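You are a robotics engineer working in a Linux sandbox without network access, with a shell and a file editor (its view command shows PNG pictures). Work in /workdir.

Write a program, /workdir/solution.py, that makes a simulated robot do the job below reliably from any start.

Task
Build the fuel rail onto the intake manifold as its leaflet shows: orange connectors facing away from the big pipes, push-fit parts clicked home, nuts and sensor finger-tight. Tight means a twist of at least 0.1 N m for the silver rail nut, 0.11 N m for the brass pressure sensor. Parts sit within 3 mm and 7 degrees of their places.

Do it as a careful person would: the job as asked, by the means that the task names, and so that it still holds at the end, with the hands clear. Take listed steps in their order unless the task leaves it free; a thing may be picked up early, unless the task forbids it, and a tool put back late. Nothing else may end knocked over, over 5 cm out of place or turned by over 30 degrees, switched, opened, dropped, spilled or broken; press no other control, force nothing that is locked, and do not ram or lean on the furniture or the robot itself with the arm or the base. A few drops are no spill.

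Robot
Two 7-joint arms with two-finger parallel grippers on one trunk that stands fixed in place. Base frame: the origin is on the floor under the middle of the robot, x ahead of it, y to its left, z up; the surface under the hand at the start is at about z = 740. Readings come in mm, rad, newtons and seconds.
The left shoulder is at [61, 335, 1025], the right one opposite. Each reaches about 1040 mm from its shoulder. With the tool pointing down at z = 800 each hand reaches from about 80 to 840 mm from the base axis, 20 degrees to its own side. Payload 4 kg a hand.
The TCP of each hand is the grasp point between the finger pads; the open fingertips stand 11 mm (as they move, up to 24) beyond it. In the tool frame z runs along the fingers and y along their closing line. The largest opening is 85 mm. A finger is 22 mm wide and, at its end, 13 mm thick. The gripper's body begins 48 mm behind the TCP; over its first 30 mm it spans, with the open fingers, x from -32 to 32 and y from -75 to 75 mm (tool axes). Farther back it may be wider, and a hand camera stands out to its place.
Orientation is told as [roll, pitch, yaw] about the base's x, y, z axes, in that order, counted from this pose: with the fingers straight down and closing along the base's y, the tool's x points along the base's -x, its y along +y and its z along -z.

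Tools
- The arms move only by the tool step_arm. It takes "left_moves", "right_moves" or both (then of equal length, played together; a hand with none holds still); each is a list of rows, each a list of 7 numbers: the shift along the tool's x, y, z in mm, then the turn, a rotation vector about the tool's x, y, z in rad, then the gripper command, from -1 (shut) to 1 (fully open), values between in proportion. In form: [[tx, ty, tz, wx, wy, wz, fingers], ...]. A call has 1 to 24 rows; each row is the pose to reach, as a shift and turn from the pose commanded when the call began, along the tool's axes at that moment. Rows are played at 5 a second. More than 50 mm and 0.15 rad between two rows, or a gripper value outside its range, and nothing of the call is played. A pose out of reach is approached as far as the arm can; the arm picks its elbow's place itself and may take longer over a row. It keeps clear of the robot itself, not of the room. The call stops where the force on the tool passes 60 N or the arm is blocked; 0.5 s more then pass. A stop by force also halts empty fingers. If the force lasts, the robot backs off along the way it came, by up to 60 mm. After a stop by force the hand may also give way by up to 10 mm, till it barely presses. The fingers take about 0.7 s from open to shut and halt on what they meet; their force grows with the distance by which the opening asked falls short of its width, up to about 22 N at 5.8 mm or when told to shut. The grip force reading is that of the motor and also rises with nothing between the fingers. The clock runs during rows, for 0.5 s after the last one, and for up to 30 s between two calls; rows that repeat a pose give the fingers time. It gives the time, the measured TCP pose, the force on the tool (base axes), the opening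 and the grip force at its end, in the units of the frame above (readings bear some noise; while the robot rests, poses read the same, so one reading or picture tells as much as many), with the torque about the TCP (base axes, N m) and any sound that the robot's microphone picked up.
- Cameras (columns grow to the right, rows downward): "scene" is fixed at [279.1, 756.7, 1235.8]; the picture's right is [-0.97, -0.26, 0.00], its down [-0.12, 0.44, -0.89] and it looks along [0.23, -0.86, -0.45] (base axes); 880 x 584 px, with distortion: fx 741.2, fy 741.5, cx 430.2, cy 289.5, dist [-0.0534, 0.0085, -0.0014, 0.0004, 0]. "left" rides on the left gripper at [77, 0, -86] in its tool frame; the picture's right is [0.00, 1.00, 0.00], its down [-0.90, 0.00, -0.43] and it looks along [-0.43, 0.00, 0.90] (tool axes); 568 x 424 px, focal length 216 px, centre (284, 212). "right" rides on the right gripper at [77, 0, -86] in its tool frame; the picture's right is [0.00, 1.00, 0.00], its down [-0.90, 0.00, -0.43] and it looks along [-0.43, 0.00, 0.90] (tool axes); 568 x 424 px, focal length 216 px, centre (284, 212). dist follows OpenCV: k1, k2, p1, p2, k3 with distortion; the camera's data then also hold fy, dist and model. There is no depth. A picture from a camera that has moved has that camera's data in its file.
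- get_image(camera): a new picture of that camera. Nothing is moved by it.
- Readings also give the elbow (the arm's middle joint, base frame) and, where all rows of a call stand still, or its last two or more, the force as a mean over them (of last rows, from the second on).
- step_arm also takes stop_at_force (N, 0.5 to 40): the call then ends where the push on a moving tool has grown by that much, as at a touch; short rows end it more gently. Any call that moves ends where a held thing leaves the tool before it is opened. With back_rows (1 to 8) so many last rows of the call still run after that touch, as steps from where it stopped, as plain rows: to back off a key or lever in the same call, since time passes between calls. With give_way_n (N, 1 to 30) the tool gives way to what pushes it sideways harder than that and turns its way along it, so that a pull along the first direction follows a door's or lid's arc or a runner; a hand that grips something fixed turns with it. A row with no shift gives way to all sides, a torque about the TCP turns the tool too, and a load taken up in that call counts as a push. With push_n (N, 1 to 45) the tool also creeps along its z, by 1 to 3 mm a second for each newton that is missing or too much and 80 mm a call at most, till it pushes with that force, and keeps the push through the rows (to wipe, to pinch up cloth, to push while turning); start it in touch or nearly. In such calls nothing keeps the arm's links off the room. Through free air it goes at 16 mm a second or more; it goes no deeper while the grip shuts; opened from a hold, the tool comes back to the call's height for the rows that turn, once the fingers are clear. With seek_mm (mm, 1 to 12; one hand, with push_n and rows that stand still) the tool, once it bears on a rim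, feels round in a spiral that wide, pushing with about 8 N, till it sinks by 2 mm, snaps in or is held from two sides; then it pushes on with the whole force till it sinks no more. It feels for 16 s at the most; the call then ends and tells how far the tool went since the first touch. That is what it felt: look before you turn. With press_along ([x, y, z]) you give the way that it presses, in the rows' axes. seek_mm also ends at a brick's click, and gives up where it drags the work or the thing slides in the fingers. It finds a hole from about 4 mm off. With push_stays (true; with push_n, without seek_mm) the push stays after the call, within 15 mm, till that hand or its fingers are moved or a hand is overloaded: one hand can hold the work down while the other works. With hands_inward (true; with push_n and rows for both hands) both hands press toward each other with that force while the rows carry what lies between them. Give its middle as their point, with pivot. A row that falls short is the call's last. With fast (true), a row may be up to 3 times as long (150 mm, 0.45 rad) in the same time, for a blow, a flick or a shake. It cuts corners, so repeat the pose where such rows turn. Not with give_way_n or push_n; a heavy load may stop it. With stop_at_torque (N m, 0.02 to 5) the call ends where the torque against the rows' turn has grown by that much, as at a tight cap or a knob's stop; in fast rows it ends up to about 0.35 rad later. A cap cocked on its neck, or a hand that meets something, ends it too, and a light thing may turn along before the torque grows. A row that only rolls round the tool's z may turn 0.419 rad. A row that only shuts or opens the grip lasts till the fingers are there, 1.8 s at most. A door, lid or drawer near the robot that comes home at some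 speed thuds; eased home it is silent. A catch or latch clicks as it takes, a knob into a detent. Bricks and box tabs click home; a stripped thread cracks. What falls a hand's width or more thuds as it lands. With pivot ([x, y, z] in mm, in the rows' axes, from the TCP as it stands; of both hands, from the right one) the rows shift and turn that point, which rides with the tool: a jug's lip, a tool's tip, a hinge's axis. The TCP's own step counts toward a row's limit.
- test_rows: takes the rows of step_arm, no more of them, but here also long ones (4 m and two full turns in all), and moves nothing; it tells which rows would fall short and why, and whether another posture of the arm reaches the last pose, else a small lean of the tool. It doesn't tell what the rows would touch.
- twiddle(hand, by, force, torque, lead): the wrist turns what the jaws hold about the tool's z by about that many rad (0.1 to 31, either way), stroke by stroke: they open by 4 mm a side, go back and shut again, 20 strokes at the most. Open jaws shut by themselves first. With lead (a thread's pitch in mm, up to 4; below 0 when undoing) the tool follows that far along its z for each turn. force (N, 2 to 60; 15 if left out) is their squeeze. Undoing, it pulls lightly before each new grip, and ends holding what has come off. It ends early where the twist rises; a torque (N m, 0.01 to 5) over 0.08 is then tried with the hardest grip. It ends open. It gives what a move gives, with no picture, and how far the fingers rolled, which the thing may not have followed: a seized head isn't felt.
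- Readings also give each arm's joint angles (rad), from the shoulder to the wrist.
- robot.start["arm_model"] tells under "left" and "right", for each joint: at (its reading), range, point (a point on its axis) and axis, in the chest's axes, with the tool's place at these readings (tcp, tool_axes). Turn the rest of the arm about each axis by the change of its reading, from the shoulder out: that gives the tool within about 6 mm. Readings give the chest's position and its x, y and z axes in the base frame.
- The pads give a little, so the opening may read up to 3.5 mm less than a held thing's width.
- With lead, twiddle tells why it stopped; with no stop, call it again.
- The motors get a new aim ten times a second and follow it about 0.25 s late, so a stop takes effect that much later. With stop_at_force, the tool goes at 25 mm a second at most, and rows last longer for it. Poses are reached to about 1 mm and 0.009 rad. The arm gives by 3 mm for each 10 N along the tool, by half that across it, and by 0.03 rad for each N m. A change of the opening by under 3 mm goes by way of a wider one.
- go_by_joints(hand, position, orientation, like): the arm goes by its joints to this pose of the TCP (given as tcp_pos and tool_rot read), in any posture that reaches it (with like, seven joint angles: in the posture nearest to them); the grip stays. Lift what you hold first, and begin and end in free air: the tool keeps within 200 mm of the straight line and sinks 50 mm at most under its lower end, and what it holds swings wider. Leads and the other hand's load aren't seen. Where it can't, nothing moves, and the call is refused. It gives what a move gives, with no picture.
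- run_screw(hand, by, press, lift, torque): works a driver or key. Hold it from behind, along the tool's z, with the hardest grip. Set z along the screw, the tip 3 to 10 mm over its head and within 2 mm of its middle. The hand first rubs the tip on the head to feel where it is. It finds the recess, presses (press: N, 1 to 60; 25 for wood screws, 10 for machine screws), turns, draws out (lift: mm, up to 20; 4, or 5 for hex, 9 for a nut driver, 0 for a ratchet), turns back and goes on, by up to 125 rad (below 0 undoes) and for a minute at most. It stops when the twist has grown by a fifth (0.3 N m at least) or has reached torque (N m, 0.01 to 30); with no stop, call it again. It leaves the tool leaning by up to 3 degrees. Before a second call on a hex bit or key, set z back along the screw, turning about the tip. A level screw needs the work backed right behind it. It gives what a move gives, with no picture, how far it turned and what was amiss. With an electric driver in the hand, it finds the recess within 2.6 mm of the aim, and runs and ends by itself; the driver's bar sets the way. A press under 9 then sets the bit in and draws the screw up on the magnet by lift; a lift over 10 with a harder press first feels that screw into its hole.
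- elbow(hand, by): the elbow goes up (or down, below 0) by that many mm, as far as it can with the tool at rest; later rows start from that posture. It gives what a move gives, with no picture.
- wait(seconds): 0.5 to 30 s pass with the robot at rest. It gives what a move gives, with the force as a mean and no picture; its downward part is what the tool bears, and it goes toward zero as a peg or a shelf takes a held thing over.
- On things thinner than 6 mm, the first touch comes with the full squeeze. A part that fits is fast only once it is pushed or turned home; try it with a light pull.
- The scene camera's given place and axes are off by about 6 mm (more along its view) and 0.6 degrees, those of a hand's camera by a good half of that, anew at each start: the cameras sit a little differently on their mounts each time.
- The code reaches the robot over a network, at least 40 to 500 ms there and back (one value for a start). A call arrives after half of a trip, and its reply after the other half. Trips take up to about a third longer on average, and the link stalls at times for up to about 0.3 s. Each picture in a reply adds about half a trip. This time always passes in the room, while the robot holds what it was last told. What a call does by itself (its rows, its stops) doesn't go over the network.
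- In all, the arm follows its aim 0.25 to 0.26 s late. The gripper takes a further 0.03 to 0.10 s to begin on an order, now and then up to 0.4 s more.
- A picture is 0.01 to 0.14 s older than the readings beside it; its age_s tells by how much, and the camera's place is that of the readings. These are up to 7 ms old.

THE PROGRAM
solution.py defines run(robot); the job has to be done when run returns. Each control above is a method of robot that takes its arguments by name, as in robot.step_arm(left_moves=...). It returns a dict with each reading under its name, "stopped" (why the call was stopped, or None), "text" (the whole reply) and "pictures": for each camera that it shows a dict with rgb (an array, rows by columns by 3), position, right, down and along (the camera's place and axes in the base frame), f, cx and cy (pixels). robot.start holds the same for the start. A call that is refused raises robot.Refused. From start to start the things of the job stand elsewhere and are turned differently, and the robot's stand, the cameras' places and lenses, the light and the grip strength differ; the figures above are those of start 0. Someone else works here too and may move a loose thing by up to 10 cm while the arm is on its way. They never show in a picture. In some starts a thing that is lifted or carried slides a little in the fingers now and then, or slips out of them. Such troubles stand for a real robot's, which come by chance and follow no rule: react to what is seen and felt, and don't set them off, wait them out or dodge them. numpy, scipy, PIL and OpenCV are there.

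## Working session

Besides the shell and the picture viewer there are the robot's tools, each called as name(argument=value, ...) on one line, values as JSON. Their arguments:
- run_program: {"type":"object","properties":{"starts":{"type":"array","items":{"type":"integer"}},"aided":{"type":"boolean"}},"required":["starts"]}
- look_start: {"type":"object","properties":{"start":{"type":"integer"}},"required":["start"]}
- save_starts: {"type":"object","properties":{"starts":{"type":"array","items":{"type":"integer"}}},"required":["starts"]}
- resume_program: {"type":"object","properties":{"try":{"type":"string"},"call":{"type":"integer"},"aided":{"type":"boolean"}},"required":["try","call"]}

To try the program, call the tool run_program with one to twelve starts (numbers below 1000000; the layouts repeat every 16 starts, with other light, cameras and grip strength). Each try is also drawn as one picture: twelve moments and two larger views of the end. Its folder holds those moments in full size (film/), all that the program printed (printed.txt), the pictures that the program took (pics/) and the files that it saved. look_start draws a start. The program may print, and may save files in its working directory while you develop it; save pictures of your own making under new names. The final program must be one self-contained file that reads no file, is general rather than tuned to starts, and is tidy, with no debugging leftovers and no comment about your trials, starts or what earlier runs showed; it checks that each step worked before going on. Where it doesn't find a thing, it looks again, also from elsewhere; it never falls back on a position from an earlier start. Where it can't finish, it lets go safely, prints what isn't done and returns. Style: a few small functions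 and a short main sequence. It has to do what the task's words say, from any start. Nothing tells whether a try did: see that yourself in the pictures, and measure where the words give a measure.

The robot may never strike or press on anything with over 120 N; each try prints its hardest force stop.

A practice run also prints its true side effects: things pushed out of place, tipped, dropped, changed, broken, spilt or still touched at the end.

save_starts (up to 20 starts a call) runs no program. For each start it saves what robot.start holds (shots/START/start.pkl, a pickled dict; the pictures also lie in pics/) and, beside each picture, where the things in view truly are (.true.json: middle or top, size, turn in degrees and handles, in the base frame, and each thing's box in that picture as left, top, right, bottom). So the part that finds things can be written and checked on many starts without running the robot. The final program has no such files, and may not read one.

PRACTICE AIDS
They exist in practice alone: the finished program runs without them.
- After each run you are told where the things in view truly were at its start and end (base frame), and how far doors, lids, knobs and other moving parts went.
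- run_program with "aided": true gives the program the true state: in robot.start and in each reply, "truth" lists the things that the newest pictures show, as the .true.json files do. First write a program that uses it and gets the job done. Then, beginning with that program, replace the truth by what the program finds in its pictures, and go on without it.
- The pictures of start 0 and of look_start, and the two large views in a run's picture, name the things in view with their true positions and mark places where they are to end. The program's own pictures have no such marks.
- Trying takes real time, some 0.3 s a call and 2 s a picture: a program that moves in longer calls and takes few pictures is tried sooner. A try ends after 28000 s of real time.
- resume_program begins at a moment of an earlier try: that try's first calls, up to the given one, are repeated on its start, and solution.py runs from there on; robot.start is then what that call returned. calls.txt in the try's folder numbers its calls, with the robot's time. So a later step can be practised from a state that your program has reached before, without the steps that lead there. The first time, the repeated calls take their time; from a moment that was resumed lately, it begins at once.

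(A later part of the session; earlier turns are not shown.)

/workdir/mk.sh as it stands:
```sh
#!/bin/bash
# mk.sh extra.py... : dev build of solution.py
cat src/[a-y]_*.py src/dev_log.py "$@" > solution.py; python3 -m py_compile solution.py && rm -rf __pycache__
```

```bash
cd /workdir; ./mk.sh dev/x_drop.py; python3 -c "import ast;ast.parse(open('solution.py').read())"; wc -l solution.py
```

```text
1732 solution.py
```

run_program(starts=[0,1,2,3,5,6,8,9,12,13,14,15], aided=true)

```text
start 0: the program ran to its end; ended at 1521 s after 651 calls; force stops 0; side effects: none; picture: runs/029_start0/film.png
truly, at the start (base frame, mm): intake manifold middle [550.0, 1.0, 803.0], turned -90.0 degrees; fuel rail middle [643.0, 3.0, 778.0], turned -90.0 degrees; injector grommet middle [381.0, 195.0, 747.0], turned 130.0 degrees; injector grommet middle [358.0, -10.0, 747.0], turned -179.0 degrees; injector grommet middle [432.0, -204.0, 747.0], turned 174.0 degrees; injector grommet middle [435.0, 254.0, 747.0], turned 137.0 degrees; rail spacer middle [362.0, -83.0, 760.0], turned -148.0 degrees; rail spacer middle [480.0, -284.0, 760.0], turned -66.0 degrees; brass pressure sensor middle [330.0, -221.0, 760.0], turned 144.0 degrees; red pulse damper middle [368.0, 144.0, 757.0], turned -89.0 degrees; fuel injector middle [360.0, 92.0, 748.0], turned 178.0 degrees; fuel injector middle [495.0, 240.0, 748.0], turned -167.0 degrees; fuel injector middle [322.0, 183.0, 748.0], turned -150.0 degrees; fuel injector middle [699.0, 7.0, 748.0], turned 0.0 degrees; silver rail nut middle [381.0, -201.0, 745.0], turned 9.0 degrees; yellow dust cap middle [478.0, -6.0, 749.0], turned 65.0 degrees
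truly, at the end (base frame, mm): intake manifold middle [528.0, -48.0, 803.0], turned -80.0 degrees; fuel rail middle [522.0, -49.0, 843.0], turned -80.0 degrees; injector grommet middle [381.0, 195.0, 747.0], turned 130.0 degrees; injector grommet middle [358.0, -10.0, 747.0], turned -179.0 degrees; injector grommet middle [432.0, -204.0, 747.0], turned 174.0 degrees; injector grommet middle [478.0, 90.0, 768.0], turned 128.0 degrees; rail spacer middle [459.0, 30.0, 748.0], turned -174.0 degrees; rail spacer middle [480.0, -284.0, 760.0], turned -66.0 degrees; brass pressure sensor middle [330.0, -221.0, 760.0], turned 144.0 degrees; red pulse damper middle [358.0, 164.0, 756.0], turned -27.0 degrees; fuel injector middle [341.0, 106.0, 748.0], turned -144.0 degrees; fuel injector middle [495.0, 240.0, 748.0], turned -166.0 degrees; fuel injector middle [321.0, 183.0, 748.0], turned -156.0 degrees; silver rail nut middle [381.0, -201.0, 745.0], turned 9.0 degrees; yellow dust cap middle [467.0, -7.0, 749.0], turned 76.0 degrees; yellow dust cap middle [456.0, 69.0, 750.0], turned -21.0 degrees
solution.py:538: RuntimeWarning: divide by zero encountered in divide
  pixels = np.stack([x / z * view.focal + column, y / z * view.focal + row], -1)

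start 1: the program ran to its end; ended at 1550 s after 717 calls; force stops 0; side effects: none; picture: runs/029_start1/film.png
truly, at the start (base frame, mm): intake manifold middle [482.0, 152.0, 803.0], turned -90.0 degrees; fuel rail middle [593.0, 153.0, 778.0], turned -90.0 degrees; injector grommet middle [321.0, 224.0, 747.0], turned 59.0 degrees; injector grommet middle [296.0, 167.0, 747.0], turned 128.0 degrees; injector grommet middle [319.0, -9.0, 751.0], turned -169.0 degrees; injector grommet middle [481.0, -61.0, 747.0], turned -80.0 degrees; rail spacer middle [366.0, -56.0, 760.0], turned -111.0 degrees; rail spacer middle [298.0, 354.0, 760.0], turned -10.0 degrees; brass pressure sensor middle [302.0, 395.0, 760.0], turned -173.0 degrees; red pulse damper middle [317.0, 18.0, 760.0], turned -1.0 degrees; fuel injector middle [367.0, 400.0, 748.0], turned -172.0 degrees; fuel injector middle [303.0, 285.0, 748.0], turned -103.0 degrees; fuel injector middle [405.0, 240.0, 782.0], turned -160.0 degrees; fuel injector middle [412.0, 126.0, 748.0], turned 14.0 degrees; silver rail nut middle [443.0, -59.0, 745.0], turned -140.0 degrees; yellow dust cap middle [305.0, 62.0, 747.0], turned -166.0 degrees
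truly, at the end (base frame, mm): intake manifold middle [482.0, 153.0, 803.0], turned -90.0 degrees; injector grommet middle [321.0, 224.0, 747.0], turned 59.0 degrees; injector grommet middle [296.0, 167.0, 747.0], turned 128.0 degrees; injector grommet middle [319.0, -9.0, 751.0], turned -169.0 degrees; injector grommet middle [455.0, 104.0, 768.0], turned -17.0 degrees; rail spacer middle [366.0, -56.0, 760.0], turned -111.0 degrees; rail spacer middle [255.0, 307.0, 748.0], turned -65.0 degrees; brass pressure sensor middle [271.0, 390.0, 751.0], turned 10.0 degrees; red pulse damper middle [317.0, 18.0, 760.0], turned -1.0 degrees; fuel injector middle [363.0, 387.0, 748.0], turned 179.0 degrees; fuel injector middle [350.0, 248.0, 758.0], turned -57.0 degrees; fuel injector middle [421.0, 257.0, 748.0], turned 179.0 degrees; fuel injector middle [412.0, 126.0, 748.0], turned 14.0 degrees; yellow dust cap middle [305.0, 62.0, 747.0], turned -166.0 degrees; silver rail nut middle [301.0, -48.0, 745.0], turned -104.0 degrees; yellow dust cap middle [325.0, 128.0, 747.0], turned 134.0 degrees

start 2: the program ran to its end; ended at 1521 s after 684 calls; force stops 0; side effects: none; picture: runs/029_start2/film.png
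truly, at the start (base frame, mm): intake manifold middle [487.0, -1.0, 803.0], turned -90.0 degrees; fuel rail middle [618.0, 30.0, 766.0], turned 99.0 degrees; injector grommet middle [275.0, 194.0, 747.0], turned -7.0 degrees; injector grommet middle [286.0, 76.0, 747.0], turned -175.0 degrees; injector grommet middle [295.0, 118.0, 747.0], turned 153.0 degrees; injector grommet middle [263.0, 264.0, 747.0], turned -78.0 degrees; rail spacer middle [336.0, 136.0, 760.0], turned 66.0 degrees; rail spacer middle [282.0, -198.0, 760.0], turned -95.0 degrees; brass pressure sensor middle [374.0, -165.0, 760.0], turned 127.0 degrees; red pulse damper middle [272.0, 135.0, 757.0], turned 47.0 degrees; fuel injector middle [346.0, 239.0, 748.0], turned 37.0 degrees; fuel injector middle [426.0, 254.0, 754.0], turned -16.0 degrees; fuel injector middle [445.0, 221.0, 748.0], turned 177.0 degrees; fuel injector middle [315.0, -37.0, 748.0], turned 21.0 degrees; silver rail nut middle [324.0, -168.0, 745.0], turned 17.0 degrees; yellow dust cap middle [441.0, -248.0, 749.0], turned -28.0 degrees
truly, at the end (base frame, mm): intake manifold middle [487.0, -1.0, 803.0], turned -90.0 degrees; fuel rail middle [546.0, 18.0, 810.0], turned 27.0 degrees; injector grommet middle [275.0, 194.0, 747.0], turned -7.0 degrees; injector grommet middle [460.0, -145.0, 768.0], turned 137.0 degrees; injector grommet middle [295.0, 118.0, 747.0], turned 153.0 degrees; injector grommet middle [330.0, 219.0, 749.0], turned 140.0 degrees; rail spacer middle [298.0, 141.0, 749.0], turned 74.0 degrees; rail spacer middle [282.0, -198.0, 760.0], turned -95.0 degrees; brass pressure sensor middle [374.0, -165.0, 760.0], turned 127.0 degrees; red pulse damper middle [348.0, 128.0, 756.0], turned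 41.0 degrees; fuel injector middle [304.0, -141.0, 748.0], turned -178.0 degrees; fuel injector middle [320.0, 150.0, 748.0], turned 180.0 degrees; fuel injector middle [352.0, 49.0, 748.0], turned -176.0 degrees; fuel injector middle [315.0, -37.0, 748.0], turned 22.0 degrees; silver rail nut middle [495.0, 95.0, 863.0], turned 2.0 degrees; yellow dust cap middle [468.0, -216.0, 747.0], turned 152.0 degrees
solution.py:538: RuntimeWarning: divide by zero encountered in divide
  pixels = np.stack([x / z * view.focal + column, y / z * view.focal + row], -1)

start 3: the program ran to its end; ended at 1519 s after 654 calls; force stops 0; side effects: none; picture: runs/029_start3/film.png
truly, at the start (base frame, mm): intake manifold middle [582.0, 103.0, 803.0], turned -90.0 degrees; fuel rail middle [706.0, 136.0, 766.0], turned 92.0 degrees; injector grommet middle [364.0, 353.0, 747.0], turned -40.0 degrees; injector grommet middle [459.0, 365.0, 747.0], turned 95.0 degrees; injector grommet middle [389.0, 134.0, 747.0], turned -170.0 degrees; injector grommet middle [557.0, 333.0, 748.0], turned 153.0 degrees; rail spacer middle [576.0, -112.0, 760.0], turned -164.0 degrees; rail spacer middle [533.0, -143.0, 760.0], turned 29.0 degrees; brass pressure sensor middle [415.0, -138.0, 760.0], turned -135.0 degrees; red pulse damper middle [455.0, -68.0, 757.0], turned 54.0 degrees; fuel injector middle [442.0, 293.0, 748.0], turned -4.0 degrees; fuel injector middle [408.0, 47.0, 748.0], turned 166.0 degrees; fuel injector middle [362.0, 203.0, 748.0], turned -89.0 degrees; fuel injector middle [536.0, 309.0, 748.0], turned 104.0 degrees; silver rail nut middle [653.0, 96.0, 745.0], turned -36.0 degrees; yellow dust cap middle [401.0, -25.0, 749.0], turned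 -22.0 degrees
truly, at the end (base frame, mm): intake manifold middle [582.0, 103.0, 803.0], turned -90.0 degrees; fuel rail middle [715.0, 130.0, 770.0], turned 78.0 degrees; injector grommet middle [410.0, 355.0, 747.0], turned -34.0 degrees; injector grommet middle [555.0, 248.0, 771.0], turned 63.0 degrees; injector grommet middle [382.0, 119.0, 749.0], turned 153.0 degrees; injector grommet middle [511.0, 237.0, 749.0], turned 131.0 degrees; rail spacer middle [576.0, -112.0, 760.0], turned -164.0 degrees; rail spacer middle [533.0, -143.0, 760.0], turned 29.0 degrees; brass pressure sensor middle [415.0, -138.0, 760.0], turned -135.0 degrees; red pulse damper middle [423.0, -67.0, 757.0], turned 80.0 degrees; fuel injector middle [402.0, 241.0, 748.0], turned 131.0 degrees; fuel injector middle [439.0, 23.0, 748.0], turned -10.0 degrees; fuel injector middle [445.0, 255.0, 748.0], turned 153.0 degrees; fuel injector middle [535.0, 309.0, 748.0], turned 104.0 degrees; silver rail nut middle [653.0, 96.0, 745.0], turned -36.0 degrees; yellow dust cap middle [467.0, -40.0, 747.0], turned 134.0 degrees
solution.py:538: RuntimeWarning: divide by zero encountered in divide
  pixels = np.stack([x / z * view.focal + column, y / z * view.focal + row], -1)

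start 5: the program ran to its end; ended at 1526 s after 725 calls; force stops 0; side effects: none; picture: runs/029_start5/film.png
truly, at the start (base frame, mm): intake manifold middle [532.0, 52.0, 803.0], turned -90.0 degrees; fuel rail middle [643.0, 53.0, 778.0], turned -90.0 degrees; injector grommet middle [315.0, 176.0, 747.0], turned -155.0 degrees; injector grommet middle [478.0, 302.0, 747.0], turned -100.0 degrees; injector grommet middle [331.0, 35.0, 747.0], turned 65.0 degrees; injector grommet middle [347.0, -167.0, 747.0], turned -51.0 degrees; rail spacer middle [334.0, -123.0, 760.0], turned -100.0 degrees; rail spacer middle [381.0, 131.0, 760.0], turned -60.0 degrees; brass pressure sensor middle [409.0, -80.0, 760.0], turned -116.0 degrees; red pulse damper middle [375.0, 192.0, 757.0], turned 110.0 degrees; fuel injector middle [362.0, 303.0, 748.0], turned 58.0 degrees; fuel injector middle [345.0, 287.0, 748.0], turned -145.0 degrees; fuel injector middle [607.0, 299.0, 748.0], turned -124.0 degrees; fuel injector middle [367.0, -19.0, 748.0], turned -80.0 degrees; silver rail nut middle [406.0, -158.0, 745.0], turned 55.0 degrees; yellow dust cap middle [512.0, -158.0, 749.0], turned 1.0 degrees
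truly, at the end (base frame, mm): intake manifold middle [532.0, 52.0, 803.0], turned -90.0 degrees; fuel rail middle [525.0, 53.0, 842.0], turned -90.0 degrees; injector grommet middle [506.0, -92.0, 768.0], turned 165.0 degrees; injector grommet middle [478.0, 302.0, 747.0], turned -100.0 degrees; injector grommet middle [342.0, 55.0, 749.0], turned 63.0 degrees; injector grommet middle [347.0, -167.0, 747.0], turned -51.0 degrees; rail spacer middle [541.0, 148.0, 825.0], turned -127.0 degrees; rail spacer middle [538.0, -43.0, 872.0], turned -55.0 degrees; brass pressure sensor middle [409.0, -80.0, 760.0], turned -116.0 degrees; red pulse damper middle [465.0, 153.0, 754.0], turned 56.0 degrees; fuel injector middle [392.0, 283.0, 748.0], turned -62.0 degrees; fuel injector middle [344.0, 287.0, 748.0], turned -147.0 degrees; fuel injector middle [411.0, 194.0, 751.0], turned -178.0 degrees; fuel injector middle [367.0, -19.0, 748.0], turned -80.0 degrees; silver rail nut middle [406.0, -158.0, 745.0], turned 55.0 degrees; yellow dust cap middle [512.0, -158.0, 749.0], turned 1.0 degrees

start 6: the program ran to its end; ended at 1505 s after 657 calls; force stops 0; side effects: none; picture: runs/029_start6/film.png
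truly, at the start (base frame, mm): intake manifold middle [529.0, 57.0, 803.0], turned 83.0 degrees; fuel rail middle [643.0, 53.0, 778.0], turned -90.0 degrees; injector grommet middle [600.0, 279.0, 747.0], turned 150.0 degrees; injector grommet middle [322.0, 59.0, 747.0], turned -39.0 degrees; injector grommet middle [388.0, 62.0, 747.0], turned 77.0 degrees; injector grommet middle [492.0, -195.0, 747.0], turned -127.0 degrees; rail spacer middle [352.0, -134.0, 760.0], turned 139.0 degrees; rail spacer middle [335.0, -64.0, 760.0], turned -71.0 degrees; brass pressure sensor middle [400.0, -130.0, 760.0], turned 151.0 degrees; red pulse damper middle [325.0, 99.0, 756.0], turned -46.0 degrees; fuel injector middle [351.0, 275.0, 748.0], turned 68.0 degrees; fuel injector middle [366.0, 324.0, 748.0], turned 97.0 degrees; fuel injector middle [315.0, 137.0, 748.0], turned -101.0 degrees; fuel injector middle [382.0, 135.0, 748.0], turned 53.0 degrees; silver rail nut middle [366.0, 0.0, 745.0], turned 98.0 degrees; yellow dust cap middle [708.0, -23.0, 749.0], turned 15.0 degrees
truly, at the end (base frame, mm): intake manifold middle [528.0, 57.0, 803.0], turned 83.0 degrees; fuel rail middle [586.0, 21.0, 793.0], turned -34.0 degrees; injector grommet middle [387.0, 60.0, 748.0], turned 77.0 degrees; injector grommet middle [491.0, -194.0, 747.0], turned -133.0 degrees; rail spacer middle [428.0, -115.0, 748.0], turned 64.0 degrees; rail spacer middle [335.0, -64.0, 760.0], turned -71.0 degrees; brass pressure sensor middle [400.0, -130.0, 760.0], turned 150.0 degrees; red pulse damper middle [325.0, 99.0, 756.0], turned -46.0 degrees; fuel injector middle [400.0, 271.0, 748.0], turned 130.0 degrees; fuel injector middle [335.0, 268.0, 748.0], turned 132.0 degrees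; fuel injector middle [391.0, 105.0, 755.0], turned 1.0 degrees; fuel injector middle [363.0, 150.0, 748.0], turned 15.0 degrees; silver rail nut middle [366.0, 0.0, 745.0], turned 98.0 degrees; silver rail nut middle [393.0, 166.0, 745.0], turned 91.0 degrees; yellow dust cap middle [546.0, -164.0, 749.0], turned 173.0 degrees; pump cover bolt middle [375.0, 515.0, 758.0], turned -90.0 degrees
solution.py:538: RuntimeWarning: divide by zero encountered in divide
  pixels = np.stack([x / z * view.focal + column, y / z * view.focal + row], -1)

start 8: the program ran to its end; ended at 1601 s after 649 calls; force stops 0; side effects: none; picture: runs/029_start8/film.png
truly, at the start (base frame, mm): intake manifold middle [491.0, 52.0, 803.0], turned 92.0 degrees; fuel rail middle [593.0, 103.0, 778.0], turned -90.0 degrees; injector grommet middle [525.0, 296.0, 747.0], turned 46.0 degrees; injector grommet middle [411.0, 114.0, 747.0], turned 134.0 degrees; injector grommet middle [275.0, 282.0, 747.0], turned -45.0 degrees; injector grommet middle [336.0, -10.0, 747.0], turned -70.0 degrees; rail spacer middle [325.0, 230.0, 760.0], turned -144.0 degrees; rail spacer middle [510.0, 335.0, 760.0], turned 105.0 degrees; brass pressure sensor middle [267.0, 53.0, 760.0], turned -138.0 degrees; red pulse damper middle [419.0, 225.0, 755.0], turned 54.0 degrees; fuel injector middle [269.0, 121.0, 748.0], turned -91.0 degrees; fuel injector middle [308.0, 331.0, 748.0], turned 105.0 degrees; fuel injector middle [379.0, 334.0, 748.0], turned 40.0 degrees; fuel injector middle [306.0, 136.0, 748.0], turned -116.0 degrees; silver rail nut middle [657.0, 5.0, 745.0], turned 160.0 degrees; yellow dust cap middle [342.0, -135.0, 749.0], turned -12.0 degrees
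truly, at the end (base frame, mm): intake manifold middle [491.0, 52.0, 803.0], turned 92.0 degrees; fuel rail middle [541.0, 17.0, 772.0], turned -91.0 degrees; injector grommet middle [535.0, -121.0, 754.0], turned 35.0 degrees; injector grommet middle [520.0, -91.0, 768.0], turned -126.0 degrees; rail spacer middle [344.0, 228.0, 760.0], turned -116.0 degrees; rail spacer middle [510.0, 335.0, 760.0], turned 105.0 degrees; red pulse damper middle [419.0, 225.0, 755.0], turned 54.0 degrees; fuel injector middle [269.0, 121.0, 748.0], turned -91.0 degrees; fuel injector middle [308.0, 331.0, 748.0], turned 105.0 degrees; fuel injector middle [417.0, 247.0, 759.0], turned 111.0 degrees; fuel injector middle [306.0, 136.0, 748.0], turned -116.0 degrees; yellow dust cap middle [342.0, -135.0, 749.0], turned -12.0 degrees; silver rail nut middle [480.0, 148.0, 863.0], turned -90.0 degrees; yellow dust cap middle [502.0, -111.0, 754.0], turned 148.0 degrees; red relief spring middle [325.0, 505.0, 761.0], turned -90.0 degrees; valve bridge middle [415.0, -470.0, 748.0], turned -86.0 degrees

start 9: the program ran to its end; ended at 1505 s after 669 calls; force stops 0; side effects: fr injector2 on the floor; picture: runs/029_start9/film.png
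truly, at the start (base frame, mm): intake manifold middle [546.0, 42.0, 803.0], turned -89.0 degrees; fuel rail middle [643.0, 53.0, 778.0], turned -90.0 degrees; injector grommet middle [562.0, 256.0, 747.0], turned 96.0 degrees; injector grommet middle [591.0, 307.0, 747.0], turned 36.0 degrees; injector grommet middle [373.0, 122.0, 747.0], turned -70.0 degrees; injector grommet middle [382.0, -41.0, 747.0], turned -131.0 degrees; rail spacer middle [420.0, 295.0, 760.0], turned -172.0 degrees; rail spacer middle [427.0, -99.0, 760.0], turned -176.0 degrees; brass pressure sensor middle [363.0, 193.0, 760.0], turned -8.0 degrees; red pulse damper middle [374.0, 41.0, 759.0], turned 178.0 degrees; fuel injector middle [324.0, 253.0, 748.0], turned 116.0 degrees; fuel injector middle [465.0, 294.0, 748.0], turned -3.0 degrees; fuel injector middle [401.0, 51.0, 748.0], turned -142.0 degrees; fuel injector middle [485.0, 48.0, 749.0], turned 0.0 degrees; silver rail nut middle [339.0, -23.0, 745.0], turned 148.0 degrees; yellow dust cap middle [311.0, 193.0, 749.0], turned -6.0 degrees
truly, at the end (base frame, mm): intake manifold middle [546.0, 42.0, 803.0], turned -89.0 degrees; fuel rail middle [680.0, 48.0, 756.0], turned -90.0 degrees; injector grommet middle [517.0, 185.0, 768.0], turned 124.0 degrees; injector grommet middle [591.0, 307.0, 747.0], turned 36.0 degrees; injector grommet middle [373.0, 122.0, 747.0], turned -70.0 degrees; injector grommet middle [524.0, -101.0, 771.0], turned -169.0 degrees; rail spacer middle [420.0, 295.0, 760.0], turned -172.0 degrees; rail spacer middle [427.0, -99.0, 760.0], turned -176.0 degrees; brass pressure sensor middle [363.0, 193.0, 760.0], turned -8.0 degrees; red pulse damper middle [367.0, 46.0, 757.0], turned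 172.0 degrees; fuel injector middle [324.0, 253.0, 748.0], turned 116.0 degrees; fuel injector middle [465.0, 294.0, 748.0], turned -3.0 degrees; fuel injector middle [485.0, 48.0, 749.0], turned 0.0 degrees; silver rail nut middle [339.0, -23.0, 745.0], turned 148.0 degrees; yellow dust cap middle [311.0, 193.0, 749.0], turned -6.0 degrees; silver rail nut middle [393.0, -131.0, 745.0], turned 12.0 degrees
solution.py:538: RuntimeWarning: divide by zero encountered in divide
  pixels = np.stack([x / z * view.focal + column, y / z * view.focal + row], -1)

start 12: the program ran to its end; ended at 1508 s after 663 calls; force stops 0; side effects: none; picture: runs/029_start12/film.png
truly, at the start (base frame, mm): intake manifold middle [434.0, 86.0, 803.0], turned -90.0 degrees; fuel rail middle [543.0, 103.0, 778.0], turned -90.0 degrees; injector grommet middle [360.0, 154.0, 747.0], turned -92.0 degrees; injector grommet middle [276.0, 185.0, 747.0], turned -129.0 degrees; injector grommet middle [268.0, 141.0, 747.0], turned -123.0 degrees; injector grommet middle [239.0, 307.0, 747.0], turned -169.0 degrees; rail spacer middle [283.0, 229.0, 760.0], turned 84.0 degrees; rail spacer middle [303.0, -40.0, 760.0], turned 25.0 degrees; brass pressure sensor middle [344.0, -53.0, 760.0], turned 11.0 degrees; red pulse damper middle [224.0, -83.0, 757.0], turned 70.0 degrees; fuel injector middle [343.0, 336.0, 748.0], turned 38.0 degrees; fuel injector middle [429.0, 305.0, 749.0], turned -120.0 degrees; fuel injector middle [253.0, 349.0, 748.0], turned -63.0 degrees; fuel injector middle [209.0, 86.0, 748.0], turned -150.0 degrees; silver rail nut middle [257.0, -21.0, 745.0], turned -118.0 degrees; yellow dust cap middle [214.0, -181.0, 749.0], turned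 -48.0 degrees
truly, at the end (base frame, mm): intake manifold middle [463.0, 55.0, 803.0], turned -87.0 degrees; fuel rail middle [456.0, 54.0, 835.0], turned -87.0 degrees; injector grommet middle [359.0, 153.0, 747.0], turned -84.0 degrees; injector grommet middle [276.0, 185.0, 747.0], turned -129.0 degrees; injector grommet middle [408.0, -55.0, 747.0], turned 136.0 degrees; injector grommet middle [441.0, 154.0, 756.0], turned 87.0 degrees; rail spacer middle [283.0, 229.0, 760.0], turned 84.0 degrees; rail spacer middle [251.0, -30.0, 748.0], turned 180.0 degrees; brass pressure sensor middle [344.0, -55.0, 760.0], turned 33.0 degrees; red pulse damper middle [224.0, -83.0, 757.0], turned 70.0 degrees; fuel injector middle [343.0, 336.0, 748.0], turned 38.0 degrees; fuel injector middle [433.0, 309.0, 748.0], turned -140.0 degrees; fuel injector middle [277.0, 321.0, 748.0], turned -23.0 degrees; fuel injector middle [281.0, 93.0, 748.0], turned 156.0 degrees; silver rail nut middle [296.0, -19.0, 745.0], turned -102.0 degrees; yellow dust cap middle [249.0, -188.0, 747.0], turned 15.0 degrees
solution.py:538: RuntimeWarning: divide by zero encountered in divide
  pixels = np.stack([x / z * view.focal + column, y / z * view.focal + row], -1)

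start 13: the program ran to its end; ended at 1581 s after 680 calls; force stops 0; side effects: none; picture: runs/029_start13/film.png
truly, at the start (base frame, mm): intake manifold middle [529.0, 112.0, 803.0], turned -91.0 degrees; fuel rail middle [643.0, 103.0, 778.0], turned -90.0 degrees; injector grommet middle [414.0, 348.0, 747.0], turned 49.0 degrees; injector grommet middle [393.0, 296.0, 747.0], turned -7.0 degrees; injector grommet middle [402.0, -71.0, 747.0], turned -160.0 degrees; injector grommet middle [339.0, -118.0, 747.0], turned 158.0 degrees; rail spacer middle [323.0, 364.0, 760.0], turned 88.0 degrees; rail spacer middle [353.0, -69.0, 760.0], turned -40.0 degrees; brass pressure sensor middle [636.0, -115.0, 751.0], turned 143.0 degrees; red pulse damper middle [322.0, 206.0, 757.0], turned 17.0 degrees; fuel injector middle [494.0, 346.0, 748.0], turned 77.0 degrees; fuel injector middle [336.0, 28.0, 748.0], turned -110.0 degrees; fuel injector middle [387.0, 140.0, 748.0], turned 148.0 degrees; fuel injector middle [305.0, 135.0, 748.0], turned 94.0 degrees; silver rail nut middle [426.0, -114.0, 745.0], turned 27.0 degrees; yellow dust cap middle [596.0, -60.0, 747.0], turned 19.0 degrees
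truly, at the end (base frame, mm): intake manifold middle [533.0, 112.0, 803.0], turned -92.0 degrees; fuel rail middle [524.0, 113.0, 838.0], turned -93.0 degrees; injector grommet middle [508.0, 161.0, 768.0], turned 46.0 degrees; injector grommet middle [393.0, 296.0, 747.0], turned -7.0 degrees; injector grommet middle [458.0, 167.0, 749.0], turned -94.0 degrees; injector grommet middle [339.0, -118.0, 747.0], turned 158.0 degrees; rail spacer middle [323.0, 364.0, 760.0], turned 88.0 degrees; rail spacer middle [394.0, -67.0, 760.0], turned -21.0 degrees; brass pressure sensor middle [636.0, -115.0, 751.0], turned 143.0 degrees; red pulse damper middle [340.0, 195.0, 756.0], turned -134.0 degrees; fuel injector middle [494.0, 346.0, 748.0], turned 77.0 degrees; fuel injector middle [336.0, 28.0, 748.0], turned -110.0 degrees; fuel injector middle [363.0, 78.0, 748.0], turned -178.0 degrees; fuel injector middle [403.0, 195.0, 755.0], turned -20.0 degrees; silver rail nut middle [426.0, -114.0, 745.0], turned 27.0 degrees; yellow dust cap middle [473.0, 20.0, 747.0], turned 29.0 degrees
solution.py:538: RuntimeWarning: divide by zero encountered in divide
  pixels = np.stack([x / z * view.focal + column, y / z * view.focal + row], -1)

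start 14: the program ran to its end; ended at 1563 s after 636 calls; force stops 0; side effects: none; picture: runs/029_start14/film.png
truly, at the start (base frame, mm): intake manifold middle [477.0, -41.0, 803.0], turned -92.0 degrees; fuel rail middle [593.0, -47.0, 778.0], turned -90.0 degrees; injector grommet middle [397.0, 197.0, 747.0], turned -146.0 degrees; injector grommet middle [308.0, -204.0, 747.0], turned -134.0 degrees; injector grommet middle [379.0, -256.0, 747.0], turned -99.0 degrees; injector grommet middle [315.0, -63.0, 747.0], turned 116.0 degrees; rail spacer middle [318.0, -257.0, 760.0], turned 17.0 degrees; rail spacer middle [287.0, 13.0, 760.0], turned -20.0 degrees; brass pressure sensor middle [344.0, -4.0, 760.0], turned -154.0 degrees; red pulse damper middle [288.0, 77.0, 757.0], turned -104.0 degrees; fuel injector middle [279.0, 152.0, 748.0], turned 43.0 degrees; fuel injector middle [321.0, 190.0, 748.0], turned 175.0 degrees; fuel injector middle [333.0, 126.0, 748.0], turned 18.0 degrees; fuel injector middle [292.0, -131.0, 748.0], turned -60.0 degrees; silver rail nut middle [397.0, -175.0, 745.0], turned -112.0 degrees; yellow dust cap middle [656.0, 77.0, 749.0], turned 143.0 degrees
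truly, at the end (base frame, mm): intake manifold middle [477.0, -41.0, 803.0], turned -92.0 degrees; fuel rail middle [433.0, -24.0, 794.0], turned -92.0 degrees; injector grommet middle [397.0, 197.0, 747.0], turned -146.0 degrees; injector grommet middle [308.0, -204.0, 747.0], turned -134.0 degrees; injector grommet middle [379.0, -256.0, 747.0], turned -99.0 degrees; injector grommet middle [315.0, -63.0, 747.0], turned 116.0 degrees; rail spacer middle [328.0, -256.0, 748.0], turned -64.0 degrees; rail spacer middle [575.0, -144.0, 754.0], turned 12.0 degrees; brass pressure sensor middle [344.0, -4.0, 760.0], turned -154.0 degrees; red pulse damper middle [418.0, 66.0, 756.0], turned 97.0 degrees; fuel injector middle [279.0, 181.0, 748.0], turned 7.0 degrees; fuel injector middle [321.0, 190.0, 748.0], turned 178.0 degrees; fuel injector middle [333.0, 126.0, 748.0], turned 18.0 degrees; fuel injector middle [328.0, -142.0, 748.0], turned -93.0 degrees; silver rail nut middle [397.0, -175.0, 745.0], turned -112.0 degrees; yellow dust cap middle [657.0, 77.0, 749.0], turned 138.0 degrees
solution.py:538: RuntimeWarning: divide by zero encountered in divide
  pixels = np.stack([x / z * view.focal + column, y / z * view.focal + row], -1)

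start 15: the program ran to its end; ended at 1573 s after 673 calls; force stops 0; side effects: none; picture: runs/029_start15/film.png
truly, at the start (base frame, mm): intake manifold middle [546.0, -28.0, 803.0], turned -87.0 degrees; fuel rail middle [688.0, -54.0, 766.0], turned 91.0 degrees; injector grommet middle [316.0, 30.0, 747.0], turned 106.0 degrees; injector grommet middle [360.0, -7.0, 748.0], turned -8.0 degrees; injector grommet middle [381.0, 153.0, 747.0], turned -162.0 degrees; injector grommet middle [338.0, 194.0, 747.0], turned 178.0 degrees; rail spacer middle [596.0, 251.0, 760.0], turned -30.0 degrees; rail spacer middle [422.0, -180.0, 760.0], turned -81.0 degrees; brass pressure sensor middle [376.0, -127.0, 760.0], turned 121.0 degrees; red pulse damper middle [357.0, -234.0, 757.0], turned 176.0 degrees; fuel injector middle [423.0, 236.0, 748.0], turned -61.0 degrees; fuel injector middle [352.0, 252.0, 748.0], turned 65.0 degrees; fuel injector middle [326.0, 78.0, 748.0], turned 129.0 degrees; fuel injector middle [386.0, 4.0, 752.0], turned -21.0 degrees; silver rail nut middle [352.0, -59.0, 745.0], turned -169.0 degrees; yellow dust cap middle [460.0, -172.0, 749.0], turned -118.0 degrees
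truly, at the end (base frame, mm): intake manifold middle [546.0, -28.0, 803.0], turned -87.0 degrees; fuel rail middle [609.0, 2.0, 790.0], turned 35.0 degrees; injector grommet middle [316.0, 30.0, 747.0], turned 106.0 degrees; injector grommet middle [527.0, -172.0, 768.0], turned -15.0 degrees; injector grommet middle [381.0, 153.0, 747.0], turned -162.0 degrees; injector grommet middle [338.0, 194.0, 747.0], turned 178.0 degrees; rail spacer middle [549.0, 68.0, 825.0], turned -55.0 degrees; rail spacer middle [422.0, -180.0, 760.0], turned -81.0 degrees; brass pressure sensor middle [359.0, -157.0, 751.0], turned 150.0 degrees; red pulse damper middle [476.0, -28.0, 756.0], turned 158.0 degrees; fuel injector middle [423.0, 236.0, 748.0], turned -61.0 degrees; fuel injector middle [418.0, 284.0, 748.0], turned 67.0 degrees; fuel injector middle [326.0, 78.0, 748.0], turned 129.0 degrees; fuel injector middle [389.0, -97.0, 748.0], turned 5.0 degrees; silver rail nut middle [352.0, -59.0, 745.0], turned -169.0 degrees; yellow dust cap middle [488.0, -212.0, 747.0], turned 132.0 degrees
solution.py:538: RuntimeWarning: divide by zero encountered in divide
  pixels = np.stack([x / z * view.focal + column, y / z * view.focal + row], -1)
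```

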